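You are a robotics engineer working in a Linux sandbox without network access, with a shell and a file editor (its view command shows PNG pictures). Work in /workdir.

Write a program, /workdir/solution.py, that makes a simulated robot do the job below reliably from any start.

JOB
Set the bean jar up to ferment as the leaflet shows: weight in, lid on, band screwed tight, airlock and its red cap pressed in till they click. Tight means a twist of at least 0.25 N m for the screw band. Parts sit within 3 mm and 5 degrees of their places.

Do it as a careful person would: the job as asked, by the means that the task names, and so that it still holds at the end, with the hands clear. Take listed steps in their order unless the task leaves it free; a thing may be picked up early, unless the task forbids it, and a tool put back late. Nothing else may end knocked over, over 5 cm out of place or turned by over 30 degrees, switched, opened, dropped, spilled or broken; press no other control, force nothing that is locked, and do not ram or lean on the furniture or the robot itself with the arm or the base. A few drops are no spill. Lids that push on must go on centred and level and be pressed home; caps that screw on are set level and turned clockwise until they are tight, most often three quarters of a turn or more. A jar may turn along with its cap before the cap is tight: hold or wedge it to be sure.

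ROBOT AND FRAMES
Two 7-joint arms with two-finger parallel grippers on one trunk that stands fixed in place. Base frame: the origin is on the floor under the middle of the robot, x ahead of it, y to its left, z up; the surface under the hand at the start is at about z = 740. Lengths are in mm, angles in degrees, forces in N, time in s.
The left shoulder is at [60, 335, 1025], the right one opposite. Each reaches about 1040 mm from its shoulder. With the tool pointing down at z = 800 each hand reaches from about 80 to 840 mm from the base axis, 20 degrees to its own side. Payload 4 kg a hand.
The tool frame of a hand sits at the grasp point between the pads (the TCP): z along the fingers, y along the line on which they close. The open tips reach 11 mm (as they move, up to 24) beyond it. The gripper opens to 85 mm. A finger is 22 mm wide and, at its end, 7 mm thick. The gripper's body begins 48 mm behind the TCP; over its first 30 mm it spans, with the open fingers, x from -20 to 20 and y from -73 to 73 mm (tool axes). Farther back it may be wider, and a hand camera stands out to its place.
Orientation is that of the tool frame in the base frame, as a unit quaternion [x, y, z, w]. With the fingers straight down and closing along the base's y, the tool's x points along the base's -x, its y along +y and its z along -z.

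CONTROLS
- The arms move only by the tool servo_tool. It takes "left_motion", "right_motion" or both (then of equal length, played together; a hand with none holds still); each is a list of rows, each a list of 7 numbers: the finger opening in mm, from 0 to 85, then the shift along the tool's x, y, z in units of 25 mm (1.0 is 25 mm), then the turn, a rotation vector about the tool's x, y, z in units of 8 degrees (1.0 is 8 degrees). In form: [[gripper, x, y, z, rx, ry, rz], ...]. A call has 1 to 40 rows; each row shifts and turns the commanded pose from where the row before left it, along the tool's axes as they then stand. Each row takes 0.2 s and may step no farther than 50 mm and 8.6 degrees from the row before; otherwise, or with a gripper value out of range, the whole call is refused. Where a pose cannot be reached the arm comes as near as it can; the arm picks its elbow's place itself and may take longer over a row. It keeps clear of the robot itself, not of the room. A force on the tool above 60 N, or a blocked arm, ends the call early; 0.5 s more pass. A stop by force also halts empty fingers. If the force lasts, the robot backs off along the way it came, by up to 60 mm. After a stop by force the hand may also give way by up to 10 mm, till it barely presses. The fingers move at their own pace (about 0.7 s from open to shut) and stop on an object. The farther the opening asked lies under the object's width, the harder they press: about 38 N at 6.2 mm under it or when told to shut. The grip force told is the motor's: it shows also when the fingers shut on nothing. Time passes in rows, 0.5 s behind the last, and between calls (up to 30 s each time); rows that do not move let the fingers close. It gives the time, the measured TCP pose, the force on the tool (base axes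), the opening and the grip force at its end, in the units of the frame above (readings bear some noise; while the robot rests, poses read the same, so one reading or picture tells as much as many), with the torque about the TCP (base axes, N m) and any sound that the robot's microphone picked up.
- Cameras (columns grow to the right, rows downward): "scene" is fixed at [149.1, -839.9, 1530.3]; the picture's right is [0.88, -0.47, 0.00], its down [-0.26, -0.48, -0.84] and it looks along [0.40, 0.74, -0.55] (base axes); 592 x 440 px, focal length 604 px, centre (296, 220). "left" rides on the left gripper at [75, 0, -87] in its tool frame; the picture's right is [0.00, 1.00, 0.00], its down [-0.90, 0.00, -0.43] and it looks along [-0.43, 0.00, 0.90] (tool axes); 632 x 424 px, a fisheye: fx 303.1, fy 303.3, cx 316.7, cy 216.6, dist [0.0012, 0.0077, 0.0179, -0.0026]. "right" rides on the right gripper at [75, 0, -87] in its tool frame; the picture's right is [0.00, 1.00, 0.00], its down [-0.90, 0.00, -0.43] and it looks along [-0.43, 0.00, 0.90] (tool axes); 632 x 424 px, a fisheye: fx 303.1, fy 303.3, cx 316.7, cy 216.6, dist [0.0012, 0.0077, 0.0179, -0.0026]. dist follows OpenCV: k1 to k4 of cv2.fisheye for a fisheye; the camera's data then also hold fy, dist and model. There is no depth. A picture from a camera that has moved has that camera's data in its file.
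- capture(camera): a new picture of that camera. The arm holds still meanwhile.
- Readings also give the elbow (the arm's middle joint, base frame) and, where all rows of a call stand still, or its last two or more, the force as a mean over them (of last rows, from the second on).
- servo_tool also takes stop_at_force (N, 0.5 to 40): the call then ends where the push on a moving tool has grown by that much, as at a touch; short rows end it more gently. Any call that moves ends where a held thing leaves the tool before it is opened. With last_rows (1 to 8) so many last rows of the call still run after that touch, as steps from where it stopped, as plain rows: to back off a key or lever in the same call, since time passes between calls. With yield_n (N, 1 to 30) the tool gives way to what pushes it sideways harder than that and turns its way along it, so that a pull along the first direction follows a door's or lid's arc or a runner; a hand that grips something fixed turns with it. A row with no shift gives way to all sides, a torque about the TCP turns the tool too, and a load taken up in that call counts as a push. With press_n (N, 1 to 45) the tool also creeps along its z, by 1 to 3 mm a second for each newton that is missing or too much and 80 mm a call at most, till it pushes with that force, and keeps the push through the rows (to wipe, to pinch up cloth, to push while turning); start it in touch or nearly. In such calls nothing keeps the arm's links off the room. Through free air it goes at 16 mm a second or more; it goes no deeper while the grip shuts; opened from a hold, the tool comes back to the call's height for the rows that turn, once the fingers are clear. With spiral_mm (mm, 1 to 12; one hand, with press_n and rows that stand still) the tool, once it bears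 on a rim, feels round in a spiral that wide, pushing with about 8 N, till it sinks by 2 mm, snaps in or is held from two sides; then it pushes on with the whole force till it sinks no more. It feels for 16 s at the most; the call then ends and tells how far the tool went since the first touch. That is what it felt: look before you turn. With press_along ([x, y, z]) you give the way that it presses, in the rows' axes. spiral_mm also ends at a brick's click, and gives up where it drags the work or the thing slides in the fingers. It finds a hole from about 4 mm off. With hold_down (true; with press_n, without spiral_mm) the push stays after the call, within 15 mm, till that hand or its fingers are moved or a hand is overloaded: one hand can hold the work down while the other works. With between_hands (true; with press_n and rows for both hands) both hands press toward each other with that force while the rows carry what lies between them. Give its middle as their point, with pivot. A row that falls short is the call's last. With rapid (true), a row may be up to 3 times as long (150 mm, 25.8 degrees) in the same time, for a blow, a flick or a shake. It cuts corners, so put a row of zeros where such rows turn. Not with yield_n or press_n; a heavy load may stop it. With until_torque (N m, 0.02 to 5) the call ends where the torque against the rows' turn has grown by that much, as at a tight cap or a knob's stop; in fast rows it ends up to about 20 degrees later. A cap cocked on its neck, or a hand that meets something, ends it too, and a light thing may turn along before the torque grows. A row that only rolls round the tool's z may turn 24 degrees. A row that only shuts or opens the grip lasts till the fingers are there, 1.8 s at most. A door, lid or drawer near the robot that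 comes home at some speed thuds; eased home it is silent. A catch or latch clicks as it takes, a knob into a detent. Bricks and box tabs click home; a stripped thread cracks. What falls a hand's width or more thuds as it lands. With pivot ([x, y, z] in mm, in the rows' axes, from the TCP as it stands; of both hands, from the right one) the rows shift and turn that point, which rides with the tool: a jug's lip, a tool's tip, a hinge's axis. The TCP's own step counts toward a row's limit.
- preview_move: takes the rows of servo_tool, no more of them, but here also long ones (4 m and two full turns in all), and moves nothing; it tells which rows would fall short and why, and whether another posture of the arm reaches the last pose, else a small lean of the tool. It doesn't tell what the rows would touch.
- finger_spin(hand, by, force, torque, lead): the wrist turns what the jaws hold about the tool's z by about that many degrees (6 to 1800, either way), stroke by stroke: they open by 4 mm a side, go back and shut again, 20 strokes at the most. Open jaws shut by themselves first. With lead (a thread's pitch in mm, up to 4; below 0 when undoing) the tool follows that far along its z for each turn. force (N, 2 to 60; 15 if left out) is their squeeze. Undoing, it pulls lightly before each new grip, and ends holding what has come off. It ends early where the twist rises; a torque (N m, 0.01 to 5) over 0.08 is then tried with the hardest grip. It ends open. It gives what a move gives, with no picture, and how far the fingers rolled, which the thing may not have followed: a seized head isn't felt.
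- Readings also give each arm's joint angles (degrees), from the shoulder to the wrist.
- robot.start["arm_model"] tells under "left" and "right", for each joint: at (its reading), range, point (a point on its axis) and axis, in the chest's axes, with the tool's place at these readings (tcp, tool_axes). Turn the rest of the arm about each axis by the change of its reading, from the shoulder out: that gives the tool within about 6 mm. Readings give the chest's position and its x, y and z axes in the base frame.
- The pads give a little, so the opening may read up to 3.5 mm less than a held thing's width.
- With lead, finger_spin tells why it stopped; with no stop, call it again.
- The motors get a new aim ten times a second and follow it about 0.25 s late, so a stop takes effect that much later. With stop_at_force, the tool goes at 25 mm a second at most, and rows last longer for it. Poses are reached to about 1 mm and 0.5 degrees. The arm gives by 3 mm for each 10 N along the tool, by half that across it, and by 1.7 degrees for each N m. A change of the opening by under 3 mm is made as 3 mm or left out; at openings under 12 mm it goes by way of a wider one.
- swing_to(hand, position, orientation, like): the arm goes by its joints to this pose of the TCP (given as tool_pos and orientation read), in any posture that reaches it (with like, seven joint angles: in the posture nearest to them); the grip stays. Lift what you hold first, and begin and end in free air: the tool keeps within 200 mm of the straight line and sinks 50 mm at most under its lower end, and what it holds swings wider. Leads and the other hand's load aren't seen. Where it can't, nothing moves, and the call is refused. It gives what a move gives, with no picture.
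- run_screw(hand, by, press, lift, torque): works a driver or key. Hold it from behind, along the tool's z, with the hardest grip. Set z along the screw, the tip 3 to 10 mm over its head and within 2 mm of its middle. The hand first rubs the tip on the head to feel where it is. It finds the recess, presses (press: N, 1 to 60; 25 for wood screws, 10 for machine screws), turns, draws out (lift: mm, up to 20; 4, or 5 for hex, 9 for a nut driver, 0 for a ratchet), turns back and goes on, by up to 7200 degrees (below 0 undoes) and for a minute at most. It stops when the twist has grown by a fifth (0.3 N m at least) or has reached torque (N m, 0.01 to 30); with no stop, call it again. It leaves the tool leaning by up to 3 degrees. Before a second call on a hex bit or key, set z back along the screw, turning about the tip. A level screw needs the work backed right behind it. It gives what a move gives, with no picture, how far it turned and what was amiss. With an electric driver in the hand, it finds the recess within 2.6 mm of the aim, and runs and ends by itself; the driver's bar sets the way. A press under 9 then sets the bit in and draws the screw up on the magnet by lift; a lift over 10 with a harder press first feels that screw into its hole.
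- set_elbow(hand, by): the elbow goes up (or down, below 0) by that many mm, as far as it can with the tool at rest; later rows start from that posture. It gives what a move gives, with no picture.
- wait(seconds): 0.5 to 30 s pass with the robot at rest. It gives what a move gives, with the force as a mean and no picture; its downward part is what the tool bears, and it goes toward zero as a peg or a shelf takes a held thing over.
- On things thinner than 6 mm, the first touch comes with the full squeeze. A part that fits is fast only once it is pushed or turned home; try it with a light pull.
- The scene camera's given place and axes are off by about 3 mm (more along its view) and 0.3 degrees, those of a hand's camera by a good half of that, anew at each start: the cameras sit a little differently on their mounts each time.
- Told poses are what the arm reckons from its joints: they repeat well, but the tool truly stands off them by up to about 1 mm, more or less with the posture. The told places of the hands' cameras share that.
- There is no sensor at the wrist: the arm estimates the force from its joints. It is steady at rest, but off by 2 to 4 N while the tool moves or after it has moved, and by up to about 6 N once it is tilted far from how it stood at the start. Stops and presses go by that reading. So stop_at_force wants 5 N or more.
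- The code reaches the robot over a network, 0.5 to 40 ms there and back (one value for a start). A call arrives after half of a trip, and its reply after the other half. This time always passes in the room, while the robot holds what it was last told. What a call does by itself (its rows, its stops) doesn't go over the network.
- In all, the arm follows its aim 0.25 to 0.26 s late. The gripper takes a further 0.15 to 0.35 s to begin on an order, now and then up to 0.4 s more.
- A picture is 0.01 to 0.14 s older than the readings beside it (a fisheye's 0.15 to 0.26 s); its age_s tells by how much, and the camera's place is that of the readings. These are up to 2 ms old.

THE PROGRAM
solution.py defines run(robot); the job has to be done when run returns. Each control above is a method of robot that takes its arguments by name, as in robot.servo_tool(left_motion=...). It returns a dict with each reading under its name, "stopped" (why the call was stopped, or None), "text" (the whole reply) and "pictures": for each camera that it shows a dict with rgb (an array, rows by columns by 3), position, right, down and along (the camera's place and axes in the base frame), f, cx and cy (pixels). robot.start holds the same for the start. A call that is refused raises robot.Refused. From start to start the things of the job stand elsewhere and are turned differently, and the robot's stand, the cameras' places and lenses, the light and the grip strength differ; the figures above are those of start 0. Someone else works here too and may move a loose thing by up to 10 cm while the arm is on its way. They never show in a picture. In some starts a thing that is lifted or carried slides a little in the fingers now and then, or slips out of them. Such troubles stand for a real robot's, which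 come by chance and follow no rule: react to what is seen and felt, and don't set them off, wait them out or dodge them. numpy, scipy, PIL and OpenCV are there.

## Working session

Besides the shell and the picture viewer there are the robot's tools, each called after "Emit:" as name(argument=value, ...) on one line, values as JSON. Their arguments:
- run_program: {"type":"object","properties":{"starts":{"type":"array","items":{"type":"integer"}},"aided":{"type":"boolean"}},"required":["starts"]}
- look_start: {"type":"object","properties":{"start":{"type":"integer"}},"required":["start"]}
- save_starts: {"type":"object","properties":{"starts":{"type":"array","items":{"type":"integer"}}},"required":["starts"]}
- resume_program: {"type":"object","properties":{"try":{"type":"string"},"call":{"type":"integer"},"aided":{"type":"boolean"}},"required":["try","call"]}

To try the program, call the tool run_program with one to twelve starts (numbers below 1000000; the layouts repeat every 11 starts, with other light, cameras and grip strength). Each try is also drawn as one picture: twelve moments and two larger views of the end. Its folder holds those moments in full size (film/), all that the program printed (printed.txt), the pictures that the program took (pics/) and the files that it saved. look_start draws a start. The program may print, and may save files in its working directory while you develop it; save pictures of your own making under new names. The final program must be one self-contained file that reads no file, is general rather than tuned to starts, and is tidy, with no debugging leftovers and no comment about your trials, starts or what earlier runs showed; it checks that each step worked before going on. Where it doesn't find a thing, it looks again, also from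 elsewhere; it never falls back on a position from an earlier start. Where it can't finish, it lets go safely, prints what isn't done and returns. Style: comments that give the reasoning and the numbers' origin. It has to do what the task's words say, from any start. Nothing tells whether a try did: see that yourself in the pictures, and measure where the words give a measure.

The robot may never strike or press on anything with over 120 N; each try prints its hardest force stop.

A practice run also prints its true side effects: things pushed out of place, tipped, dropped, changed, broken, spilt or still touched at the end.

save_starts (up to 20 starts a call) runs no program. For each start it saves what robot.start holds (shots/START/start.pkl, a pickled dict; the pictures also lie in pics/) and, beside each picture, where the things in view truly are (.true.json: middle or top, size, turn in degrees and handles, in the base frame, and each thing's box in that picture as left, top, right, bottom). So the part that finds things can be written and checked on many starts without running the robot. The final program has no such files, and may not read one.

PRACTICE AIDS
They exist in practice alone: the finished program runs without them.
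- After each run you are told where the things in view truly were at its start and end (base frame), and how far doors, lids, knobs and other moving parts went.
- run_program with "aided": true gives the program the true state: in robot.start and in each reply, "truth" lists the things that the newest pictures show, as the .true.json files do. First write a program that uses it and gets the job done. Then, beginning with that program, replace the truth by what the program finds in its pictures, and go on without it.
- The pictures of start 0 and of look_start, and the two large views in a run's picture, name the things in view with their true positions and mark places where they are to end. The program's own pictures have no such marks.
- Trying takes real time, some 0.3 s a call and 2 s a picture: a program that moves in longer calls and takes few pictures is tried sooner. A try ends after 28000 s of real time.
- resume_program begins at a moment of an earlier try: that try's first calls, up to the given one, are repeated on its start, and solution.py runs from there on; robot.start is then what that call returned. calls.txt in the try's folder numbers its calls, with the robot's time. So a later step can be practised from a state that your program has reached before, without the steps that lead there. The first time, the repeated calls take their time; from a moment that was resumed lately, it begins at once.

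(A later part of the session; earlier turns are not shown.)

```bash
cd /workdir && cat src/b_see.py
```

```text
# ---------------------------------------------------------------- pictures

class View:
    """A hand camera's picture. hands holds (position, rotation, opening) of each
    hand at that moment, the camera's own first. mount is the camera's place in the
    tool frame and cast its colour cast, each None until it has been measured."""

    def __init__(self, picture, hands, mount, cast):
        self.picture, self.hands = picture, hands
        self.axes = np.array([picture[key] for key in ("right", "down", "along")], float)
        self.eye = np.array(picture["position"], float) if mount is None else hands[0][0] + hands[0][1] @ mount
        self.rgb = cv2.GaussianBlur(picture["rgb"].astype(np.float32), (0, 0), 0.6)
        self.cast = self.table_colour() if cast is None else cast
        self.colours = self.classify()

    def project(self, points):
        x, y, z = np.moveaxis((points - self.eye) @ self.axes.T, -1, 0)
        r = np.hypot(x, y) + 1e-9
        t = np.minimum(np.arctan2(r, z), 1.4)
        p = self.picture
        scale = t * np.polyval([*p["dist"][::-1], 1], t * t) / r
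        return np.stack([p["cx"] + p["f"] * scale * x, p["cy"] + p["fy"] * scale * y], -1)

    def read(self, image, points):
        """The image's values at a two-dimensional array of points."""
        return cv2.remap(image, self.project(points).astype(np.float32), None, cv2.INTER_LINEAR)

    def sees(self, points, margin=1.5):
        """Which points lie in the picture and not behind a hand."""
        pixels = self.project(points)
        rows, columns = self.rgb.shape[:2]
        # The lens leaves the corners black from 63 degrees off its axis on.
        seen = ((pixels > 4) & (pixels < [columns - 5, rows - 5])).all(-1)
        seen &= unit(points - self.eye) @ self.axes[2] > 0.5
        for i, (position, rotation, opening) in enumerate(self.hands):
            eye = (self.eye - position) @ rotation
            slope = 1 / ((points[seen] - self.eye) @ rotation + 1e-9)
            free = np.ones(len(slope), bool)
            for low, high in hand_boxes(opening)[:None if i else -1]:
                a, b = (low - margin - eye) * slope, (high + margin - eye) * slope
                enter, leave = np.minimum(a, b).max(1), np.maximum(a, b).min(1)
                free &= (enter > np.minimum(leave, 1)) | (leave < 0)
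            seen[seen] = free
        return seen

    def table_colour(self):
        """The logarithm of the table's median colour, which gives the camera's cast."""
        x, y = np.mgrid[300:800:15, -400:400:15]
        points = np.stack([x, y, np.full(x.shape, TABLE)], -1)
        return np.log(np.median(self.read(self.rgb, points)[self.sees(points)], 0) + 4)

    def classify(self):
        """How much each pixel looks like each material, from 0 to 1. The bounds lie
        between the materials' measured colours, all taken relative to the table:
        (red, blue) is (-0.25, 0) for a board, (-0.18, 0.15) for white and grey,
        (0, -0.35) for the band, (-0.3, -0.3) for the beans' cut ends, and the glass
        takes about 0.1 off the red of whatever lies behind it."""
        log = np.log(self.rgb + 4) - self.cast.astype(np.float32)
        red, blue, light = log[..., 0] - log[..., 1], log[..., 2] - log[..., 1], log.mean(-1)
        # Where the band mirrors a lamp it is as white as the picture gets.
        glare = ramp(self.rgb[..., 0] / np.percentile(self.rgb[..., 0], 99.95), 0.8, 0.92) * ramp(light, 0.3, 0.5)
        colours = {
            "dark": ramp(light, -0.6, -1.0),
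            "blue": ramp(blue - red, 0.5, 0.75),
            "red": ramp(red, 0.3, 0.55),
            "bean": ramp(red, -0.15, -0.25) * ramp(blue, -0.1, -0.22),
            "glass": ramp(red, 0.03, -0.17),
            "board": ramp(red, -0.14, -0.2) * ramp(np.abs(blue), 0.11, 0.07) * ramp(light, -0.1, 0.1),
            "pale": (ramp(blue, 0.05, 0.11) * ramp(red, -0.06, -0.12) * ramp(blue - red, 0.6, 0.45)
                     * ramp(light, -0.4, 0.1)),
            "gold": np.maximum(ramp(blue, -0.12, -0.25) * ramp(red, -0.25, -0.15), glare) * ramp(red, 0.5, 0.3),
        }
        return {name: image.astype(np.float32) for name, image in colours.items()}


# ---------------------------------------------------------------- fitting a shape

STEP = 0.5                                  # pixels between samples across an edge
OFFSETS = np.arange(-48, 49) * STEP


def edge_strength(view, points, across):
    """Along a line across each edge point: how strong an edge lies at each offset
    (0 to 1), the gradient itself, the lines, and the size of a pixel there."""
    pixel = np.linalg.norm(points - view.eye, axis=1) / view.picture["f"]
    lines = points[:, None] + (across * pixel[:, None])[:, None] * OFFSETS[:, None]
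    rgb = view.read(view.rgb, lines)
    gradient = np.linalg.norm(gaussian_filter1d(rgb, 1.4, axis=1, order=1), axis=2) / STEP
    relative = gradient / (rgb.mean(2) + 25)
    return relative / (relative + 0.06), gradient, lines, pixel


def peak_offsets(score, gradient, width):
    """For each line the best edge within width pixels: its offset and score."""
    peak = np.zeros(score.shape, bool)
    peak[:, 1:-1] = (gradient[:, 1:-1] > gradient[:, :-2]) & (gradient[:, 1:-1] >= gradient[:, 2:])
    score = score * peak * (np.abs(OFFSETS) <= width)
    best = np.clip((score * np.exp(-(OFFSETS / width) ** 2)).argmax(1), 1, len(OFFSETS) - 2)
    rows = np.arange(len(best))
    a, b, c = (gradient[rows, best + k] for k in (-1, 0, 1))
    vertex = np.clip(0.5 * (a - c) / np.minimum(a - 2 * b + c, -1e-6), -1, 1)
    return OFFSETS[best] + STEP * vertex, score[rows, best]


Evidence = namedtuple("Evidence", "score step gradient motion contrast view")


def evidence(shape, pose, views):
    """What the views show across the edges that the shape would have at this pose.
    motion tells by how many pixels each edge moves for a shift (3 numbers, mm)
    and a tilt (2 numbers, radians, toward the x and y of the shape's frame)."""
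    frame = frame_of(pose.axis)
    found = []
    for number, view in enumerate(views):
        points, across, dark, contrast = shape.edges((view.eye - pose.centre) @ frame)
        arms, across = points @ frame.T, across @ frame.T
        seen = view.sees(pose.centre + arms)
        if seen.sum() < 10:
            continue
        arms, across, dark, contrast = arms[seen], across[seen], dark[seen], contrast[seen]
        score, gradient, lines, pixel = edge_strength(view, pose.centre + arms, across)
        # A true edge has the part's colour just inside it and, where it is
        # an outline, not just outside.
        own = np.where(dark[:, None], view.read(view.colours["dark"], lines),
                       view.read(view.colours[shape.colour], lines))
        near, wide = uniform_filter1d(own, 5, axis=1), uniform_filter1d(own, 12, axis=1)
        score = score * (0.2 + 0.8 * np.roll(near, 5, 1))
        score *= np.where(contrast[:, None], 1 - 0.8 * np.roll(near, -5, 1), 0.4)
        step = (np.roll(wide, 6, 1) - np.roll(wide, -6, 1)) * contrast[:, None]
        step[:, :6] = step[:, -6:] = 0
        twist = np.cross(arms, across)
        motion = np.column_stack([across, twist @ frame[:, 1], -twist @ frame[:, 0]]) / pixel[:, None]
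        found.append((score, step, gradient, motion, contrast, np.full(len(score), number)))
    return Evidence(*(np.concatenate(column) for column in zip(*found))) if found else None


def moved(pose, change):
    return Pose(pose.centre + change[:3], unit(pose.axis + frame_of(pose.axis)[:, :2] @ change[3:]))


Fit = namedtuple("Fit", "centre axis support")


def fit(shape, guess, views, shift, tilt, axes=np.eye(3)):
    """The pose near guess at which the shape's edges match the views. shift (mm) and
    tilt (degrees) are how far off the guess may be along each of the axes (columns).
    support is the share of the outline that is found, in the worst of the views."""
    spread = (axes * np.square(shift)) @ axes.T
    sway = (axes * np.square(np.radians(tilt))) @ axes.T
    random = np.random.default_rng(0)
    pose, covariance = Pose(guess.centre, guess.axis), None

    def belief(pose):
        """The guess as covariance and mean of a change to this pose."""
        sideways = frame_of(pose.axis)[:, :2]
        matrix = np.zeros((5, 5))
        matrix[:3, :3], matrix[3:, 3:] = spread, sideways.T @ sway @ sideways
        return matrix, np.r_[guess.centre - pose.centre, guess.axis @ sideways]

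    # Coarse to fine: try many poses against blurred edges and close in on the best,
    # since the nearest edge is often a shadow's or the background's.
    for blur in (3, 2.5, 2, 1.5, 1, 0.7):
        seen = evidence(shape, pose, views)
        if seen is None:
            return Fit(*pose, 0.0)
        prior, mean = belief(pose)
        if covariance is None:
            covariance = prior
        table = gaussian_filter1d(seen.score, blur / STEP, axis=1) * np.sqrt(blur) + 0.5 * seen.step
        table[:, [0, -1]] = 0
        changes = random.multivariate_normal(np.zeros(5), covariance, 1500)
        cells = np.clip(np.rint((changes @ seen.motion.T - OFFSETS[0]) / STEP), 0, len(OFFSETS) - 1)
        total = table[np.arange(len(table)), cells.astype(int)].sum(1) / max(seen.contrast.sum(), 20)
        total -= 0.004 * np.sum((changes - mean) @ np.linalg.inv(prior) * (changes - mean), 1)
        best = changes[np.argsort(total)[-30:]]
        before = frame_of(pose.axis)[:, :2]
        pose = moved(pose, best.mean(0))
        carry = np.eye(5)
        carry[3:, 3:] = frame_of(pose.axis)[:, :2].T @ before
        covariance = carry @ (1.5 * np.cov(best.T) + 0.1 * covariance) @ carry.T
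    # Then least squares on the edges' exact places. Neighbouring points err alike,
    # so eight of them count as one measurement of half a pixel.
    for width in (3, 2.5, 2, 2):
        seen = evidence(shape, pose, views)
        if seen is None:
            return Fit(*pose, 0.0)
        offset, score = peak_offsets(seen.score, seen.gradient, width)
        prior, mean = belief(pose)
        stiffness, change = np.linalg.inv(prior), np.zeros(5)
        for _ in range(4):
            weight = score / (1 + ((offset - seen.motion @ change) / 0.7) ** 2) / (8 * 0.5 ** 2)
            weighted = seen.motion.T * weight
            change = np.linalg.solve(weighted @ seen.motion + stiffness, weighted @ offset + stiffness @ mean)
        pose = moved(pose, change)
    # An edge is found if it lies within 1.2 pixels or 0.6 mm, which the outlines are good to.
    near = np.maximum(1.2, 0.6 * np.linalg.norm(seen.motion[:, :3], axis=1))
    match = (np.abs(offset - seen.motion @ change) < near) & (score > 0.15)
    shares = [match[seen.contrast & (seen.view == k)].sum() / max(20, np.sum(seen.contrast & (seen.view == k)))
              for k in range(len(views))]
    return Fit(*pose, float(min(shares)))


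# Straight edges of a finger pad that its own camera sees, each from one end to the
# other as (x, distance out from the pad's face, distance back from the tip), and
# the direction from its dark to its bright side: the rubber's tip and far side,
# then both long sides and the rear end of the grey strip behind the rubber.
PAD_EDGES = [((-6, 0, 0.3), (6, 0, 0.3), (0, 0, 1)),
             ((-10.65, 0, 6), (-10.65, 0, 28), (-1, 0, 0)),
             ((11, 1.65, 6), (11, 1.65, 32), (0, 1, 0)),
             ((11, 6.8, 13), (11, 6.8, 32), (0, -1, 0)),
             ((11, 2.8, 37.5), (11, 5.3, 37.5), (0, 0, 1))]


def measure_mount(view):
    """The camera's true place in the tool frame, told from where the open fingers
    show; None if they are not made out. The told place may be 4 mm off."""
    position, rotation, opening = view.hands[0]
    lines = [(np.linspace(a, b, int(norm(vec(*a) - b) / 1.5) + 3), vec(*a) - b, bright)
             for a, b, bright in PAD_EDGES]
    points, across = [], []
    for side in (1, -1):
        for line, along, bright in lines:
            at = position + ((line * [1, 1, -1] + [0, opening / 2, tip_reach(opening)]) * [1, side, 1]) @ rotation.T
            normal = unit(np.cross(rotation @ (along * [1, side, -1]), view.eye - at))
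            points.append(at)
            across.append(normal * np.sign(normal @ rotation @ (vec(*bright) * [1, side, 1]))[:, None])
    points, across = np.vstack(points), np.vstack(across)
    shift = np.zeros(3)
    for first in (True, False, False):
        score, gradient, samples, pixel = edge_strength(view, points + shift, across)
        score *= np.gradient(view.read(view.rgb, samples).sum(2), axis=1) > 0
        motion = across / pixel[:, None]
        if first:
            changes = np.mgrid[-7:7.1:0.5, -7:7.1:0.5, -7:7.1:0.5].reshape(3, -1).T
            cells = np.clip(np.rint((changes @ motion.T - OFFSETS[0]) / STEP), 0, len(OFFSETS) - 1)
            shift = changes[score[np.arange(len(score)), cells.astype(np.int16)].sum(1).argmax()]
            continue
        offset, score = peak_offsets(score, gradient, 2.5)
        weighted = motion.T * score / (1 + (offset / 0.7) ** 2)
        shift = shift + np.linalg.solve(weighted @ motion + 0.1 * np.eye(3), weighted @ offset)
    made_out = np.mean((np.abs(offset) < 1) & (score > 0.2)) > 0.6
    return (view.eye - shift - position) @ rotation if made_out else None


# ---------------------------------------------------------------- finding things

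CELL = 2.5                                  # mm a cell in a plan of the table
PAD = 24                                    # cells from a pattern's middle to its edge
WHOLE_TABLE = (vec(210, -650), vec(1000, 650))
KERNEL_X, KERNEL_Y = np.mgrid[-PAD:PAD + 1, -PAD:PAD + 1] * CELL


def ring(inner, outer):
    r = np.hypot(KERNEL_X, KERNEL_Y)
    return (r >= inner) & (r <= outer)


def lying_airlock(azimuth):
    """The pattern of an airlock whose cup points to this azimuth."""
    x, y, _ = heading(azimuth)
    along, aside = KERNEL_X * x + KERNEL_Y * y, np.abs(KERNEL_Y * x - KERNEL_X * y)
    outside = aside - np.interp(along, [-47, -30, -16, -8, 47], [4, 6, 8, 16, 16])
    body = (np.abs(along) < 43) & (outside < -2)
    border = (np.abs(along) < 58) & (outside < 14) & ((np.abs(along) > 51) | (outside > 4))
    return [("pale", 16, body & (along > -8), 0.75), ("pale", 16, body & (along <= -8), 0.35),
            ("pale", 16, border, -1.2), ("dark", 16, body, -1)]


# How each thing looks from above, for each way that its axis may point: terms of
# (colour, height over the boards, area, weight) that add up to about 1 on a match.
PATTERNS = {
    WEIGHT: [(UP, [("blue", 8, ring(0, 18), 1), ("blue", 8, ring(32, 42), -1)])],
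    LID: [(UP, [("pale", 9, ring(15, 23), 0.85), ("dark", 14, ring(0, 10), 0.35), ("pale", 9, ring(33, 43), -1)])],
    BAND: [(UP, [("gold", 14, ring(22, 29), 1.1), ("gold", 14, ring(10, 16), -0.6), ("gold", 14, ring(40, 48), -1)])],
    CAP: [(UP, [("red", 10, ring(0, 15), 1), ("red", 10, ring(27, 37), -1), ("gold", 10, ring(27, 37), -1)])],
    AIRLOCK: [(heading(azimuth), lying_airlock(azimuth)) for azimuth in range(0, 360, 12)],
    JAR: [(UP, [("bean", 93, ring(0, 25), 1.2), ("bean", 93, ring(32, 42), -1.2)])],
    PEG: [(UP, [("dark", 20, ring(0, 4), 0.8), ("board", 20, ring(7, 10), 0.2), ("board", 0, ring(25, 35), 0.2),
                ("pale", 0, ring(7, 25), -0.5), ("dark", 20, ring(8, 13), -0.8)])],
}


def around(place, reach):
    return place[:2] - reach, place[:2] + reach


class Plan:
    """What some views show of an area of the table, laid out as seen from above.
    jar is where the jar stands, if it is in the way rather than looked for."""

    def __init__(self, views, area=WHOLE_TABLE, jar=None):
        self.views, self.jar, self.layers = views, jar, {}
        low, high = area[0] - PAD * CELL, area[1] + PAD * CELL
        x, y = np.mgrid[low[0]:high[0]:CELL, low[1]:high[1]:CELL]
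        self.ground = np.stack([x, y, np.full(x.shape, BOARD)], -1)
        self.paper = {}
        for view in views:
            # The leaflet shows every part again. It is where half of a 90 mm square
            # is white; the lid, the largest white part, fills a quarter of one.
            white, seen = (cv2.blur(layer, (36, 36)) for layer in self.lay_out(view, "pale", 0))
            self.paper[view] = white > 0.45 * seen + 0.05

    def lay_out(self, view, colour, height):
        """A colour's share at each cell of a level plane, and whether the cell is seen."""
        grid = self.ground + height * UP
        coarse = grid[::2, ::2]
        seen = view.sees(coarse, 4)
        if self.jar is not None:
            for z in np.arange(TABLE + 20, min(TABLE + 240, view.eye[2]), 20):
                passing = view.eye + (coarse - view.eye) * (view.eye[2] - z) / (view.eye[2] - BOARD - height)
                seen &= np.linalg.norm((passing - self.jar)[..., :2], axis=-1) > (34 if z < TABLE + 150 else 21)
        seen = seen.repeat(2, 0).repeat(2, 1)[:len(grid), :grid.shape[1]].astype(np.float32)
        return view.read(view.colours[colour], grid) * seen, seen

    def layer(self, view, colour, height):
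        if (view, colour, height) not in self.layers:
            self.layers[view, colour, height] = self.lay_out(view, colour, height)
        return self.layers[view, colour, height]

    def find(self, shape, raised=0):
        """Roughly where the thing lies, raised by so much over the boards, and how well
        it matches there, over all views."""
        allowed = np.zeros(self.ground.shape[:2], bool)
        allowed[PAD:-PAD, PAD:-PAD] = True
        off_paper = {view: 1 - cv2.dilate(paper.astype(np.float32), np.ones((7, 7)))
                     for view, paper in self.paper.items()}
        best = None
        for axis, terms in PATTERNS[shape]:
            total, count = 0, 0.15
            for view in self.views:
                score, trust = 0, None
                for colour, height, mask, weight in terms:
                    kernel = (mask / mask.sum()).astype(np.float32)
                    share, seen = (cv2.filter2D(layer, -1, kernel) for layer in self.layer(view, colour, height + raised))
                    score = score + weight * share / (seen + 0.02)
                    if trust is None:
                        trust = ramp(seen, 0.4, 0.9) * off_paper[view]
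                total, count = total + score * trust, count + trust
            score = 1.15 * total / count * allowed
            cell = np.unravel_index(score.argmax(), score.shape)
            if best is None or score[cell] > best.support:
                rise = shape.radius if shape is AIRLOCK else shape.height / 2
                foot = TABLE if shape is JAR else BOARD + raised
                best = Fit(vec(*self.ground[cell][:2], foot + rise), axis, float(score[cell]))
        return best

    def boards(self):
        """Points on the boards. They are convex, which fills in what parts and shadows hide."""
        share, seen = np.sum([self.layer(view, "board", 0) for view in self.views], 0)
        mask = cv2.morphologyEx((share > 0.5 * seen + 0.1).astype(np.uint8), cv2.MORPH_OPEN, np.ones((5, 5)))
        filled = np.zeros_like(mask)
        for contour in cv2.findContours(mask, cv2.RETR_EXTERNAL, cv2.CHAIN_APPROX_SIMPLE)[0]:
            cv2.fillConvexPoly(filled, cv2.convexHull(contour), 1)
        return self.ground[::2, ::2][filled[::2, ::2] > 0]

    def leaflet(self):
        """Points on the leaflet, which leans back from its foot by 0.73 mm a mm up to 265 mm."""
        paper = np.any(list(self.paper.values()), 0)
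        columns = [(paper[:, j].argmax(), j) for j in range(0, paper.shape[1], 4) if paper[:, j].any()]
        foot = np.array([self.ground[cell] - [8, 0, 8] for cell in columns]).reshape(-1, 3)
        # White nearer than the boards' middle is the robot's own arm.
        return np.vstack([foot[foot[:, 0] > 700] + [0.73 * rise, 0, rise] for rise in range(0, 270, 10)])
```

```bash
cd /workdir && cat src/c_arm.py
```

```text
# ---------------------------------------------------------------- the arms

UPPER_ARM, FOREARM, WRIST_TO_TCP = 420.8, 314.4, 309.0
REACH = UPPER_ARM + FOREARM - 14            # shoulder to wrist, short of a stretched elbow


def is_level(rotation):
    return rotation[2, 2] > -0.35


class Chain:
    """An arm's kinematics, from the robot's own model of it."""

    def __init__(self, model, chest, chest_axes):
        self.at, self.range = np.array(model["at"], float), np.array(model["range"], float)
        self.points = chest + np.array(model["point"], float) @ chest_axes
        self.axes = unit(np.array(model["axis"], float) @ chest_axes)
        self.tcp = chest + np.array(model["tcp"], float) @ chest_axes
        self.tool = Rotation.from_matrix((np.array(model["tool_axes"], float) @ chest_axes).T).as_matrix()
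        self.shoulder = self.points[1]
        self.roll_sign = np.sign(self.axes[6] @ self.tool[:, 2])

    def forward(self, joints):
        """The tool's pose, and a point and the axis of each joint."""
        turns = Rotation.from_rotvec(self.axes * np.radians(joints - self.at)[:, None]).as_matrix()
        rotation, origin, points, axes = np.eye(3), np.zeros(3), np.empty((7, 3)), np.empty((7, 3))
        for i in range(7):
            points[i], axes[i] = rotation @ self.points[i] + origin, rotation @ self.axes[i]
            rotation = rotation @ turns[i]
            origin = points[i] - rotation @ self.points[i]
        return rotation @ self.tcp + origin, rotation @ self.tool, points, axes

    def stretch(self, position, rotation):
        return norm(position - WRIST_TO_TCP * rotation[:, 2] - self.shoulder)

    def elbow(self, position, rotation):
        """The elbow's place when it is 15 degrees off its highest, well clear of the table."""
        line = position - WRIST_TO_TCP * rotation[:, 2] - self.shoulder
        along = (UPPER_ARM ** 2 - FOREARM ** 2 + norm(line) ** 2) / (2 * norm(line))
        line = unit(line)
        out = turn(line, -15 * np.sign(self.shoulder[1])) @ unit(UP - line * line[2])
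        return self.shoulder + along * line + np.sqrt(max(UPPER_ARM ** 2 - along ** 2, 0)) * out

    def posture(self, position, rotation):
        """Joint angles for the pose with that elbow, or None. Of the two ways to bend
        the wrist, a level hand takes the one that leaves the last joint more room."""
        if not 255 < self.stretch(position, rotation) < REACH + 4:
            return None
        elbow, joints = self.elbow(position, rotation), vec(0, 40, -15, 100, 0, 30, 0)
        for _ in range(80):
            at, facing, points, axes = self.forward(joints)
            side = unit(np.cross(points[5] - points[1], points[3] - points[1]))
            error = np.r_[position - at, 300 * Rotation.from_matrix(rotation @ facing.T).as_rotvec(),
                          side @ (elbow - points[3])]
            if np.abs(error).max() < 0.5:
                ways = [(way + 180) % 360 - 180
                        for way in (joints, joints * [1, 1, 1, 1, 1, -1, 1] + [0, 0, 0, 0, 180, 0, 180])]
                joints = min(ways, key=lambda way: abs(way[6 if is_level(rotation) else 4]))
                return joints if abs(joints[5]) < self.range[5, 1] - 3 else None
            jacobian = np.vstack([np.cross(axes, at - points).T, 300 * axes.T,
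                                  np.cross(axes, points[3] - points) @ side * (np.arange(7) < 3)])
            change = np.degrees(jacobian.T @ np.linalg.solve(jacobian @ jacobian.T + 100 * np.eye(7), error))
            joints = joints + change * min(1, 25 / np.abs(change).max())
        return None


class Arm:
    """One arm with its hand and camera. position, rotation and opening are what it was
    last told; rows add to these, not to the measured pose."""

    def __init__(self, robot, readings, side):
        self.robot, self.readings, self.side = robot, readings, side
        self.chain = Chain(robot.start["arm_model"][side], np.array(readings["chest position"], float),
                           np.array(readings["chest axes"], float))
        self.outward = float(np.sign(self.chain.shoulder[1]))
        self.position, self.rotation, _ = self.measured()
        self.opening = 85.0
        self.mount = self.cast = self.other = None
        self.load = None                    # (shape, its pose in the tool frame) of what is held
        self.clicked = False

    def reading(self, name):
        return np.array(self.readings[f"{self.side}_{name}"], float)

    def measured(self):
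        return (self.reading("tool_pos"), Rotation.from_quat(self.reading("orientation")).as_matrix(),
                float(self.reading("gripper_width")))

    def call(self, control, **arguments):
        try:
            reply = getattr(self.robot, control)(**arguments)
        except self.robot.Refused as refusal:
            raise Trouble(f"the robot refused a move of the {self.side} arm: {refusal}") from None
        self.readings.update(reply)
        self.clicked |= any(word in str(reply.get("heard")) for word in ("snap", "click"))
        return reply

    def take_over(self):
        """After a call that ended on its own, the arm is told to be where it is."""
        self.position, self.rotation, _ = self.measured()

    def look(self):
        # A picture is up to 0.26 s old, so the arm has to have been at rest that long.
        self.call("wait", seconds=0.5)
        picture = self.call("capture", camera=self.side)["pictures"][self.side]
        return View(picture, [self.measured(), self.other.measured()], self.mount, self.cast)

    def within_reach(self, position, rotation):
        """The position, drawn level toward the shoulder as far as it has to be."""
        while self.chain.stretch(position, rotation) > REACH:
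            inward = (self.chain.shoulder - position + WRIST_TO_TCP * rotation[:, 2]) * FLAT
            if norm(inward) < 10:
                break
            position = position + 3 * unit(inward)
        return position

    def roll_to(self, position, rotation):
        """How far to roll about the tool's z on the way to this pose: the way round
        that keeps the last joint within its range."""
        leaned = turn_onto(self.rotation[:, 2], rotation[:, 2]) @ self.rotation
        roll = azimuth_of(leaned.T @ rotation[:, 0])
        goal = self.chain.posture(position, rotation) if abs(roll) > 20 else None
        if goal is None:
            return roll
        now = self.reading("joint angles")
        last = (goal[6] + (0 if goal[5] * now[5] > 0 else 180) + 180) % 360 - 180
        wanted = self.chain.roll_sign * (last - now[6])
        return min((roll, roll - 360, roll + 360), key=lambda way: abs(way - wanted))

    def course(self, corners, rotation, step=40.0):
        """Poses a row apart through the corners, with the turn spread over the level
        part of the way. A row may turn 8.6 degrees."""
        lean_axis = np.cross(self.rotation[:, 2], rotation[:, 2])
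        lean, roll = angle(self.rotation[:, 2], rotation[:, 2]), self.roll_to(corners[-1], rotation)
        corners = [self.position, *corners]
        legs = np.diff(corners, axis=0)
        shares = np.linalg.norm(legs * FLAT, axis=1) + 1e-3 * np.linalg.norm(legs, axis=1) + 1e-9
        shares /= shares.sum()
        poses, done = [], 0.0
        for corner, leg, share in zip(corners, legs, shares):
            rows = int(max(norm(leg) / step, share * np.hypot(lean, roll) / 7.5) + 0.999) or 1
            for part in np.arange(1, rows + 1) / rows:
                t = done + share * part
                facing = turn(lean_axis, lean * t) @ self.rotation @ turn(UP, roll * t)
                poses.append((corner + leg * part, facing))
            done += share
        return poses

    def follow(self, poses, touch=None, pressing=False):
        """Runs through the poses. With touch (N) it ends at a contact and tells whether it did."""
        for first in range(0, len(poses), 40):
            rows = []
            for position, rotation in poses[first:first + 40]:
                shift = (position - self.position) @ self.rotation / 25
                twist = Rotation.from_matrix(self.rotation.T @ rotation).as_rotvec(degrees=True) / 8
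                rows.append([float(value) for value in (self.opening, *shift, *twist)])
                self.position, self.rotation = position, rotation
            arguments = {f"{self.side}_motion": rows, **({"stop_at_force": touch} if touch else {})}
            try:
                stopped = self.call("servo_tool", **arguments)["stopped"]
            except Trouble:
                self.take_over()
                raise
            if stopped:
                self.take_over()
                if touch and "force" in stopped:
                    return True
                raise Trouble(f"the {self.side} arm was stopped: {stopped}")
        # At 3 mm for 10 N, a push just short of a touch leaves the tool that far behind.
        position, rotation, _ = self.measured()
        off = norm(position - self.position) > 6 or angle(rotation[:, 2], self.rotation[:, 2]) > 4
        if off and not pressing:
            self.take_over()
            if not touch:
                raise Trouble(f"the {self.side} arm did not get where it was sent")
        return off

    def move(self, position, rotation=None, step=40.0, **options):
        return self.follow(self.course([position], self.rotation if rotation is None else rotation, step), **options)

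    def shift(self, by, step=20.0, **options):
        return self.move(self.position + by, step=step, **options)

    def fingers(self, opening):
        """Opens or shuts the hand and gives the width that it came to."""
        self.opening = float(min(opening, 85))
        if opening > 0:
            self.load = None
        self.follow([(self.position, self.rotation)], pressing=True)
        return self.measured()[2]

    def swing(self, position, rotation):
        """To the pose by the joints. Between fingers down and fingers level, rows would
        let the elbow sink onto the table."""
        joints = self.chain.posture(position, rotation)
        if joints is None:
            raise Trouble(f"the {self.side} arm has no posture for its next step")
        reply = self.call("swing_to", hand=self.side, position=position.tolist(), like=joints.tolist(),
                          orientation=Rotation.from_matrix(rotation).as_quat().tolist())
        self.take_over()
        if reply["stopped"] or norm(self.position - position) > 8:
            raise Trouble(f"the {self.side} arm was stopped in a swing: {reply['stopped']}")

    def mind_elbow(self):
        """Rows let the elbow wander round the line from shoulder to wrist; this brings it back up."""
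        sag = self.chain.elbow(self.position, self.rotation)[2] - self.reading("elbow")[2]
        if sag > 40:
            self.call("set_elbow", hand=self.side, by=float(sag))

    def holding(self):
        """The pose of what is held, in the base frame."""
        position, rotation, _ = self.measured()
        return Pose(position + rotation @ self.load[1].centre, rotation @ self.load[1].axis)

    def hold(self, shape, pose):
        position, rotation, _ = self.measured()
        self.load = shape, Pose((pose.centre - position) @ rotation, pose.axis @ rotation)

    def boxes(self):
        """The hand and what it holds."""
        boxes = hand_boxes(self.measured()[2])
        if self.load:
            points = self.load[0].cloud(self.load[1])
            boxes = np.vstack([boxes, [[points.min(0), points.max(0)]]])
        return boxes

    def cloud(self):
        position, rotation, opening = self.measured()
        return position + box_points(hand_boxes(opening)) @ rotation.T

    def bearing(self, place):
        return azimuth_of(place - self.chain.shoulder)


def clearance(boxes, position, rotation, points):
    """How near the boxes of a hand at this pose come to any of the points (60 at most)."""
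    local = (points - position) @ rotation
    local = local[((local > boxes[:, 0].min(0) - 60) & (local < boxes[:, 1].max(0) + 60)).all(1)]
    if not len(local):
        return 60.0
    outside = np.maximum(boxes[:, :1] - local, local - boxes[:, 1:])
    gaps = np.linalg.norm(np.maximum(outside, 0), axis=2) + np.minimum(outside.max(2), 0)
    return float(min(gaps.min(), 60.0))


def lowest(boxes, position, rotation):
    """The height of the lowest corner of the boxes."""
    return position[2] + (boxes * rotation[2]).min(1).sum(1).min()
```

```bash
cd /workdir && sed -n 1,420p src/d_job.py
```

```text
# ---------------------------------------------------------------- the job

# How a part is held: its width between the pads, the height on it that the finger
# tips come down to, where its axis should point in the tool frame, and by how many
# degrees it may miss that. The weight allows least: the fingers follow it into the jar.
Grip = namedtuple("Grip", "width tips axis leeway")
GRIPS = {WEIGHT: Grip(14.5, 13, -UP, 4), LID: Grip(20, 11, -UP, 13), BAND: Grip(61, 4.5, -UP, 13),
         AIRLOCK: Grip(32, 42, vec(1, 0, 0), 13), CAP: Grip(38, 3.5, -UP, 13)}

# The height of a part's foot: on what it would land if it missed, once it has entered,
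# and when it is home. The jar's rim is at 875 and its beans reach to 842.
Seat = namedtuple("Seat", "missed entered home")
SEATS = {WEIGHT: Seat(875, 842, 842), LID: Seat(875, 869, 869), BAND: Seat(875, 868, 862.5),
         AIRLOCK: Seat(892, 883, 874), CAP: Seat(967, 958, 956)}

# The right hand takes the jar from this azimuth, which lies mid-range for its wrist.
# The left hand then closes along the right camera's line of sight, so that its
# fingers do not hide from that camera where the part stands across it.
SIDE = 70
LEVEL = tool_frame(SIDE, 90, SIDE)
OVER_JAR = tool_frame(SIDE - 90)
# The right hand's way from fingers down to fingers level, by the joints: it leads through
# a straight wrist, which by the arm's model keeps the tool within 40 mm of these poses.
WRIST_FLIP = [(vec(520, -350, 950), tool_frame(0, 20, 0)), (vec(600, -350, 980), tool_frame(15, 50, 15)),
              (vec(470, -300, 950), LEVEL)]
FOUND = 0.75             # a match in a plan above this is the thing itself
MATCH = 0.45             # so is a fit with this share of its outline
TOUCH = 7                # N; the force reading wanders by 4 N in a move


def standing(shape, place, foot):
    return Pose(vec(*place[:2], foot + shape.height / 2), UP)


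def foot_of(shape, pose):
    return pose.centre - pose.axis * shape.height / 2


class Job:
    def __init__(self, robot):
        readings = dict(robot.start)
        self.left, self.right = self.arms = [Arm(robot, readings, side) for side in ("left", "right")]
        self.left.other, self.right.other = self.right, self.left
        self.first_pictures = robot.start["pictures"]
        self.places = {}                    # where each loose thing was last seen
        self.mounted = []                   # the parts that are on the jar
        self.boards = self.leaflet = np.zeros((0, 3))
        self.jar = self.jar_home = None     # the middle of the jar, now and at first

    # ------------------------------------------------------------ getting about

    def obstacles(self, arm, but=None):
        things = [(shape, pose) for shape, pose in self.places.items() if shape is not but]
        if self.jar is not None and not (arm.load and arm.load[0] is JAR):
            things += [(JAR, Pose(self.jar, UP))]
            things += [(shape, standing(shape, self.jar, SEATS[shape].home)) for shape in self.mounted]
        return np.vstack([self.leaflet, arm.other.cloud(), *(shape.cloud(pose) for shape, pose in things)])

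    def travel(self, arm, position, rotation):
        """Takes the hand to a pose by the lowest way that keeps 20 mm from everything."""
        if is_level(arm.rotation) != is_level(rotation):
            first, *others = WRIST_FLIP[::1 if is_level(rotation) else -1]
            self.travel(arm, *first)
            for pose in others:
                arm.swing(*pose)
        boxes, points = arm.boxes(), self.obstacles(arm)

        def room(poses):
            return min(min(clearance(boxes, *pose, points), lowest(boxes, *pose) - BOARD) for pose in poses)

        if room([(position, rotation)]) < 3:
            raise Trouble(f"there is no room for the {arm.side} hand where it is needed")
        wanted = min(20, room([(arm.position, arm.rotation), (position, rotation)]) - 2)
        routes = []
        for height in (0, 860, 920, 980, 1040, 1100):
            corners = [vec(*end[:2], height) for end in (arm.position, position) if end[2] < height - 5]
            poses = [(arm.within_reach(*pose), pose[1]) for pose in arm.course(corners + [position], rotation)]
            routes.append((min(room(poses), wanted), poses))
            if routes[-1][0] == wanted:
                break
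        gap, poses = max(routes, key=lambda route: route[0])
        if gap < min(wanted, 5):
            raise Trouble(f"the {arm.side} hand finds no free way")
        arm.follow(poses)
        arm.mind_elbow()

    def park(self, arm):
        self.travel(arm, vec(440, 280 * arm.outward, 1020), tool_frame(0))

    def free_spot(self, near, others):
        """A place on the bare table, near the given one, with room for a hand around it."""
        spots = near + np.mgrid[-60:41:10, -70:71:10, 0:1].reshape(3, -1).T
        room = np.zeros(len(spots))
        for points, wanted in (([pose.centre for pose in self.places.values()] + others, 170), (self.boards, 60)):
            if len(points):
                room = np.minimum(room, np.linalg.norm((spots[:, None] - points)[..., :2], axis=2).min(1) - wanted)
        return spots[np.argmax(room - 0.3 * np.linalg.norm(spots - near, axis=1))]

    # ------------------------------------------------------------ finding things

    def overlook(self, arm, x, y):
        """A view straight down from over (x, y); the camera looks 25 degrees off the fingers."""
        position = vec(x, y, 1020)
        bearing = arm.bearing(position)
        rotation = tool_frame(bearing, 25, bearing)
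        self.travel(arm, arm.within_reach(position, rotation), rotation)
        return arm.look()

    def survey(self):
        """Calibrates the hand cameras and notes where everything lies."""
        views = []
        for arm in self.arms:
            first = View(self.first_pictures[arm.side], [arm.measured(), arm.other.measured()], None, None)
            arm.cast = first.cast
            both = [first, self.overlook(arm, 640, 170 * arm.outward)]
            mounts = [mount for mount in map(measure_mount, both) if mount is not None]
            arm.mount = np.mean(mounts, 0) if mounts else None
            views.append(View(both[1].picture, both[1].hands, arm.mount, arm.cast))
        plan = Plan(views)
        self.boards, self.leaflet = plan.boards(), plan.leaflet()
        for shape in GRIPS:
            found = plan.find(shape)
            if found.support > FOUND:
                self.places[shape] = found
        jar = plan.find(JAR)
        self.jar = jar.centre if jar.support > 0.3 else None

    def search(self, arm, shape):
        """Looks for a thing from one place after another."""
        self.places.pop(shape, None)
        jar = None if shape is JAR else self.jar
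        best = None
        for x, y in ((600, 170), (460, 170), (460, 400), (660, 400), (720, 150), (600, 0), (460, 0)):
            try:
                view = self.overlook(arm, x, y * arm.outward)
            except Trouble:
                continue
            found = Plan([view], jar=jar).find(shape)
            best = max(best or found, found, key=lambda match: match.support)
            if best.support > 0.9:
                break
        if best is None or best.support < 0.5:
            raise Trouble(f"the {shape.name} is nowhere to be seen")
        return best

    def close_views(self, arm, place, variant):
        """Two views of a place from 190 mm off and 110 mm apart, which gives depth as
        well as a ruler would. Each variant looks from another side."""
        boxes, points, bearing = arm.boxes(), self.obstacles(arm), arm.bearing(place)
        for distance in (80, 130, 190):
            for roll in np.roll([0, 40, -40, 80, -80], -variant):
                for lean in (0, 12, 24, 36):
                    rotation = tool_frame(bearing + roll, lean, bearing)
                    ends = [place + rotation @ [0, aside, -distance] for aside in (-55, 55)]
                    if all(arm.chain.stretch(end, rotation) < REACH and lowest(boxes, end, rotation) > BOARD + 30
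                           and clearance(boxes, end, rotation, points) > 20 for end in ends):
                        views = []
                        for end in sorted(ends, key=lambda end: norm(end - arm.position)):
                            self.travel(arm, end, rotation)
                            views.append(arm.look())
                        return views
        raise Trouble(f"the {arm.side} hand cannot get a close look")

    def locate(self, arm, shape):
        """The exact pose of a loose part."""
        for variant in range(4):
            if shape not in self.places:
                self.places[shape] = self.search(arm, shape)
            guess = self.places[shape]
            views = self.close_views(arm, guess.centre, variant)
            if guess.centre[2] < BOARD + 60:
                # Anything may have been moved by 100 mm since it was last seen.
                plan = Plan(views, around(guess.centre, 130), self.jar)
                for other, last in list(self.places.items()):
                    found = plan.find(other)
                    if found.support > FOUND and norm((found.centre - last.centre) * FLAT) < 130:
                        self.places[other] = found
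                    elif other is shape:
                        del self.places[shape]
                peg = plan.find(PEG)
                if peg.support > 0.6 and arm is self.right:
                    self.places[PEG] = peg
                if shape not in self.places or norm((self.places[shape].centre - guess.centre) * FLAT) > 35:
                    continue
                guess = self.places[shape]
            found = fit(shape, guess, views, shift=(5, 5, 3), tilt=(10, 10, 10))
            if found.support > MATCH:
                self.places[shape] = self.settled(shape, found)
                return self.places[shape]
        self.places.pop(shape, None)
        raise Trouble(f"the {shape.name} is not made out")

    @staticmethod
    def settled(shape, pose):
        """A part that is nearly flat on the table or a board is exactly so."""
        axis = unit(pose.axis * FLAT) if shape is AIRLOCK else UP
        rise = shape.radius if shape is AIRLOCK else shape.height / 2
        for ground in (TABLE, BOARD):
            if angle(pose.axis, axis) < 4 and abs(pose.centre[2] - rise - ground) < 3:
                return Pose(vec(*pose.centre[:2], ground + rise), axis)
        return Pose(pose.centre, pose.axis)

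    # ------------------------------------------------------------ picking up

    def plan_grasp(self, arm, shape, pose):
        """The best way to take the part: position, rotation and opening of the hand."""
        grip, points = GRIPS[shape], self.obstacles(arm, but=shape)
        bearing, frame = arm.bearing(pose.centre), frame_of(pose.axis)
        wanted = 90 if shape is AIRLOCK else 0
        options = []
        # The pads close across the axis; roll turns them round it, pitch tips the hand over it.
        for roll in range(0, 360, 10):
            y = frame @ heading(roll)
            for pitch in range(-180, 180, 6):
                z = turn(y, pitch) @ -pose.axis
                rotation = np.column_stack([np.cross(y, z), y, z])
                lean, askew = angle(z, -UP), angle(pose.axis @ rotation, grip.axis)
                if lean < 50 and abs(abs(pitch) - wanted) < 61:
                    # A part that is held askew has to be set down and taken again.
                    cost = (askew + 40 * (askew > grip.leeway) + 0.3 * lean + 20 * abs(y[2])
                            + 0.04 * angle(rotation[:, 0] * FLAT, heading(bearing)))
                    options.append((cost, pitch, rotation))
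        best = (np.inf,)
        for cost, pitch, rotation in sorted(options, key=lambda option: option[0]):
            if cost >= best[0]:
                break
            cos, sin = np.abs(heading(pitch)[:2])
            # The point on the axis that the pads' last 12 mm (airlock: 20 mm) are centred on.
            depth = 10 if shape is AIRLOCK else 6
            for higher in (0, 2):
                anchor = foot_of(shape, pose) + pose.axis * (grip.tips + depth * cos + 11 * sin)
                position = anchor - rotation[:, 2] * (tip_reach(grip.width) - depth + higher)
                joints = arm.chain.posture(position, rotation)
                if joints is None or abs(joints[6]) > 160 or arm.chain.stretch(position, rotation) > REACH:
                    break
                shut = hand_boxes(grip.width)
                if min(lowest(shut, position, rotation) - TABLE, clearance(shut, position, rotation, self.boards)) < 2:
                    continue
                for play in (18, 9):
                    boxes = hand_boxes(grip.width + play)
                    gap = min(clearance(boxes, position - back * rotation[:, 2], rotation, points) for back in (0, 25, 55))
                    total = cost + 5 * higher + (18 - play) + 3 * max(12 - gap, 0)
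                    if gap > 1 and total < best[0]:
                        best = total, position, rotation, grip.width + play
                break
        if len(best) == 1:
            raise Trouble(f"the {arm.side} hand cannot get at the {shape.name}")
        return best[1:]

    def grasp(self, arm, shape):
        pose = self.locate(arm, shape)
        position, rotation, opening = self.plan_grasp(arm, shape, pose)
        arm.fingers(opening)
        self.travel(arm, position - 55 * rotation[:, 2], rotation)
        # Two last looks, since the part may be moved while the hand is on its way.
        for goal in (arm.position, position):
            if arm.move(goal, step=5, touch=TOUCH + 3):
                raise Trouble(f"the fingers met something on their way to the {shape.name}")
            seen = fit(shape, pose, [arm.look()], shift=(1, 1, 0.7), tilt=(1, 1, 1))
            if seen.support < MATCH or norm(seen.centre - pose.centre) > 4:
                raise Trouble(f"the {shape.name} is no longer where it was")
        arm.fingers(0)
        arm.hold(shape, seen)
        # The pads centre the part between them and square it to their faces.
        centre, axis = arm.load[1]
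        arm.load = shape, Pose(centre * [1, 0, 1], unit(axis * [1, 0, 1]))
        self.feel(arm)
        del self.places[shape]
        arm.move(arm.within_reach(arm.position + 55 * UP, rotation), step=15)
        self.inspect(arm, arm.look())

    def feel(self, arm):
        """Checks by the width that the part is still between the pads."""
        shape = arm.load[0]
        if not -4 < arm.measured()[2] - (62 if shape is JAR else GRIPS[shape].width) < 3:
            arm.load = None
            raise Trouble(f"the hand has no hold on the {shape.name}")

    def inspect(self, arm, view, slack=2.0):
        """Measures how the part sits in the fingers. It can slide and swivel only between the pads."""
        self.feel(arm)
        shape = arm.load[0]
        for slack in (slack, 6):
            found = fit(shape, arm.holding(), [view], shift=(slack, 0.3, slack), tilt=(2 * slack, 0.5, 2 * slack),
                        axes=arm.rotation)
            if found.support > MATCH:
                arm.hold(shape, found)
                centre, axis = arm.load[1]
                arm.load = shape, Pose(centre * [1, 0, 1], unit(axis * [1, 0, 1]))
                return
        raise Trouble(f"the {shape.name} is not made out in the fingers")

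    def pick_up(self, arm, shape):
        """Ends with the part held the way that it is put on the jar."""
        for _ in range(3):
            if arm.load is None:
                self.grasp(arm, shape)
            if angle(arm.load[1].axis, GRIPS[shape].axis) < GRIPS[shape].leeway + 3:
                return
            self.put_down(arm)
        raise Trouble(f"the {shape.name} does not come to lie straight in the fingers")

    def put_down(self, arm):
        """Lays the held part on the bare table close by, where the hand can take it squarely."""
        shape, held = arm.load
        spot = self.free_spot(vec(450, 230 * arm.outward, TABLE), [self.jar])
        rotation = tool_frame(arm.bearing(spot) + (90 * arm.outward if shape is AIRLOCK else 0))
        axis = rotation @ held.axis
        rotation = turn_onto(axis, axis * FLAT if shape is AIRLOCK else UP) @ rotation
        rest = shape.cloud(Pose(np.zeros(3), rotation @ held.axis))[:, 2].min()
        position = spot - rest * UP - rotation @ held.centre
        self.travel(arm, position + 45 * UP, rotation)
        arm.move(position + 10 * UP, step=15)
        arm.move(position - 4 * UP, step=2, touch=TOUCH)
        self.places[shape] = arm.holding()
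        arm.fingers(GRIPS[shape].width + 18)
        arm.shift(-50 * rotation[:, 2])

    # ------------------------------------------------------------ the jar

    def sight_jar(self, views, spread=0):
        """The middle of the jar, looked for within spread of where it was. The glass is
        faint, so what is already on the jar serves as its mark."""
        place = self.jar
        if spread:
            plan = Plan(views, around(place, spread))
            place = (plan.find(BAND, SEATS[BAND].home - BOARD) if BAND in self.mounted else plan.find(JAR)).centre
        shape, foot = ((BAND, SEATS[BAND].home) if AIRLOCK in self.mounted else
                       (GROMMET, SEATS[AIRLOCK].missed - GROMMET.height) if LID in self.mounted else (JAR, TABLE))
        found = fit(shape, standing(shape, place, foot), views, shift=(2.5, 2.5, 0.5), tilt=(0.2, 0.2, 0.2))
        if found.support < 0.4:
            raise Trouble("the jar is not where it was")
        return standing(JAR, found.centre, TABLE).centre

    def find_jar(self, arm):
        """Finds the jar from above."""
        for variant in range(3):
            if self.jar is None:
                self.jar = self.search(arm, JAR).centre
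            views = self.close_views(arm, vec(*self.jar[:2], 967 if AIRLOCK in self.mounted else 875), variant)
            try:
                before, self.jar = self.jar, self.sight_jar(views, 130)
                if norm(self.jar - before) < 30:
                    return
            except Trouble:
                self.jar = None
        raise Trouble("the jar is not made out")

    def jar_grip(self, place, pitch):
        """The right hand's pose on the jar. At 72 degrees it passes over the parts on
        the boards; at 90 its camera looks across the jar's mouth and leaves it free."""
        rotation = tool_frame(SIDE, pitch, SIDE)
        return vec(*place[:2], 832) - (5 if pitch < 90 else 9) * heading(SIDE), rotation

    def close_on_jar(self, pitch):
        arm = self.right
        self.jar = self.sight_jar([arm.look()], 130)
        for back in (50, 0):
            position, rotation = self.jar_grip(self.jar, pitch)
            if arm.move(position - back * heading(SIDE), rotation, step=5, touch=TOUCH + 3):
                raise Trouble("the fingers met something on their way to the jar")
            if back:
                self.jar = self.sight_jar([arm.look()])
        arm.fingers(0)
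        arm.hold(JAR, Pose(self.jar, UP))
        arm.load = JAR, Pose(arm.load[1].centre * [1, 0, 1], arm.load[1].axis)
        self.jar = arm.holding().centre
        self.feel(arm)

    def take_jar(self, pitch):
        arm = self.right
        arm.fingers(85)
        position, rotation = self.jar_grip(self.jar, pitch)
        self.travel(arm, position - 90 * heading(SIDE), rotation)
        self.close_on_jar(pitch)

    def release_jar(self):
        self.right.fingers(85)
        self.right.shift(-75 * heading(SIDE))

    def carry_jar(self, place):
        """Lifts the jar just over the boards and sets it down at the place."""
        arm = self.right
        goal = arm.position + (place - self.jar) * FLAT
        arm.shift(14 * UP, step=5)
        arm.move(goal + 14 * UP, step=15)
        arm.move(goal - 2 * UP, step=2, touch=TOUCH)
        self.feel(arm)
        self.jar = standing(JAR, arm.holding().centre, TABLE).centre

    def fetch_jar(self):
        """Brings the jar to where both hands reach over it with their fingers down."""
        self.park(self.left)
        self.find_jar(self.right)
        if self.jar_home is None:
            self.jar_home = self.jar
        spot = self.free_spot(vec(480, -40, TABLE), [])
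        if norm((spot - self.jar) * FLAT) > 25:
            self.take_jar(72)
            self.carry_jar(spot)
            self.release_jar()
        self.take_jar(90)

    # ------------------------------------------------------------ putting on

    def hover(self, arm, nominal, nudge=np.zeros(3)):
        """The pose that holds the part upright 8 mm over the jar and what is on it."""
        shape, held = arm.load
        rotation = turn_onto(nominal @ held.axis, UP) @ nominal
        top = SEATS[AIRLOCK if shape is BAND else shape].missed
        return standing(shape, self.jar + nudge, top + 8).centre - rotation @ held.centre, rotation

    def put_on(self, arm, nominal):
        """Lowers the held part into its place. The height at which it stops tells whether
        it went in; if not, all is measured again and it is tried a little aside."""
        shape = arm.load[0]
        seat = SEATS[shape]
        toward, across = heading(SIDE), heading(SIDE + 90)
```

```bash
cd /workdir && sed -n '421,$p' src/d_job.py
```

```text
        for nudge in (0 * UP, 0 * UP, 1.8 * toward, -1.8 * toward, 1.8 * across, -1.8 * across):
            # Drawn back by 60 mm, the camera is over the jar and the part is out of its way.
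            position, rotation = self.hover(arm, nominal)
            self.travel(arm, position + 15 * UP - 60 * rotation[:, 0] * FLAT, rotation)
            view = arm.look()
            self.inspect(arm, view)
            self.jar = self.sight_jar([view])
            position, rotation = self.hover(arm, nominal, nudge)
            arm.follow(arm.course([position + 6 * UP, position], rotation, step=12))
            # The arm stops up to 1 mm from where it is told; that much is made up.
            arm.shift((self.jar + nudge - foot_of(shape, arm.holding())) * FLAT)
            start = arm.position
            arm.shift((seat.entered - 4 - foot_of(shape, arm.holding())[2]) * UP, step=2, touch=TOUCH)
            self.feel(arm)
            if foot_of(shape, arm.holding())[2] < seat.entered + min(0.45 * (seat.missed - seat.entered), 5):
                return
            arm.move(start + 10 * UP, step=5)
        raise Trouble(f"the {shape.name} does not go into its place")

    def look_down(self, arm):
        """A view of the jar's top from straight above."""
        self.travel(arm, vec(*self.jar[:2], 960) - 65 * OVER_JAR[:, 0], OVER_JAR)
        return arm.look()

    def stack(self, shape):
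        """The left hand sets weight, lid or band on the jar while the right hand holds it."""
        arm = self.left
        self.pick_up(arm, shape)
        self.put_on(arm, OVER_JAR)
        arm.fingers(GRIPS[shape].width + (14 if shape is BAND else 5))
        arm.move(vec(*arm.position[:2], 950), step=10)
        arm.fingers(85)
        self.confirm(shape, SEATS[shape].entered, [self.look_down(arm)] + ([] if shape is WEIGHT else [self.right.look()]))
        self.mounted.append(shape)

    def confirm(self, shape, foot, views):
        """Checks in the views that the part stands on the jar's axis with its foot at that height."""
        wanted = standing(shape, self.jar, foot)
        found = fit(shape, wanted, views, shift=(2, 2, 3), tilt=(3, 3, 3))
        off = found.centre - wanted.centre
        if found.support < MATCH or norm(off * FLAT) > 3 or abs(off[2]) > 3 or angle(found.axis, UP) > 5:
            raise Trouble(f"the {shape.name} does not sit right")

    def tighten(self):
        """Screws the band down. 0.45 N m at the wrist leaves a margin over the 0.25 asked for."""
        arm = self.left
        position = vec(*self.jar[:2], SEATS[BAND].entered + 6 + tip_reach(GRIPS[BAND].width))
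        self.travel(arm, position + 40 * UP, OVER_JAR)
        arm.fingers(76)
        if arm.move(position, step=5, touch=TOUCH + 3):
            raise Trouble("the fingers met something on their way to the band")
        reply = arm.call("finger_spin", hand=arm.side, by=900, force=30, torque=0.45, lead=4)
        arm.take_over()
        arm.fingers(85)
        arm.shift(45 * UP)
        if "torque asked" not in str(reply["stopped"]):
            raise Trouble("the band has not come tight")
        self.confirm(BAND, SEATS[BAND].home, [self.look_down(arm), self.right.look()])

    def press(self, arm, force, depth):
        """Pushes down until it clicks, the force is reached or the tool has sunk by depth.
        The arm is a spring of 2 to 3 N a mm, so 2 mm steps raise the push gently."""
        start, height = arm.position, arm.measured()[0][2]
        rest = arm.reading("contact_force")[2]
        arm.clicked = False
        while (not arm.clicked and arm.reading("contact_force")[2] - rest < force
               and height - arm.measured()[0][2] < depth and start[2] - arm.position[2] < depth + 35):
            arm.shift(-2 * UP, pressing=True)
        sunk = height - arm.measured()[0][2]
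        arm.move(start - (sunk - 1.5) * UP, step=4, pressing=True)
        return arm.clicked

    def press_on_top(self, shape, opening):
        """Clicks a part home with the finger tips on its top."""
        arm = self.right
        arm.fingers(opening)
        top = SEATS[shape].entered + shape.height
        position = vec(*self.jar[:2], top + tip_reach(opening))
        self.travel(arm, position + 15 * UP, tool_frame(0))
        arm.move(position - 14 * UP, step=2, touch=TOUCH)
        clicked = self.press(arm, 48, 14)
        arm.shift(40 * UP)
        arm.fingers(85)
        return clicked

    def fit_airlock(self):
        arm = self.right
        self.pick_up(arm, AIRLOCK)
        self.put_on(arm, LEVEL)
        clicked = self.press(arm, 22, 12)
        arm.fingers(60)
        arm.shift(-70 * heading(SIDE))
        self.mounted.append(AIRLOCK)
        if not clicked:
            self.find_jar(arm)
            if not self.press_on_top(AIRLOCK, 22):
                raise Trouble("the airlock did not click")

    def fit_cap(self):
        arm = self.right
        self.pick_up(arm, CAP)
        self.put_on(arm, tool_frame(0))
        clicked = self.press(arm, 15, 4)
        arm.fingers(55)
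        arm.shift(40 * UP)
        self.mounted.append(CAP)
        if not clicked and not self.press_on_top(CAP, 14):
            raise Trouble("the cap did not click")

    def return_jar(self):
        self.take_jar(72)
        self.carry_jar(self.jar_home)
        self.release_jar()
        self.park(self.right)

    def change_hands(self):
        self.park(self.left)
        self.release_jar()

    def back_off(self, arm):
        """Gets the hand out of wherever a step has left it."""
        arm.take_over()
        if arm.load and arm.load[0] is JAR:
            return
        if is_level(arm.rotation):
            if not arm.load:
                arm.fingers(85)
            arm.shift(30 * UP * bool(arm.load) - 60 * arm.rotation[:, 2] * FLAT)
        else:
            arm.move(arm.within_reach(arm.position + 45 * UP, arm.rotation), step=10)
            if not arm.load:
                arm.fingers(85)


def run(robot):
    job = Job(robot)
    steps = [(job.survey, job.left), (job.fetch_jar, job.right), (lambda: job.stack(WEIGHT), job.left),
             (lambda: job.stack(LID), job.left), (lambda: job.stack(BAND), job.left), (job.tighten, job.left),
             (job.change_hands, job.right), (job.fit_airlock, job.right), (job.fit_cap, job.right),
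             (job.return_jar, job.right)]
    for step, arm in steps:
        for attempt in range(3):
            try:
                step()
                break
            except Trouble:
                job.back_off(arm)
        else:
            print("GAVE UP")
            return
    print("DONE")
```

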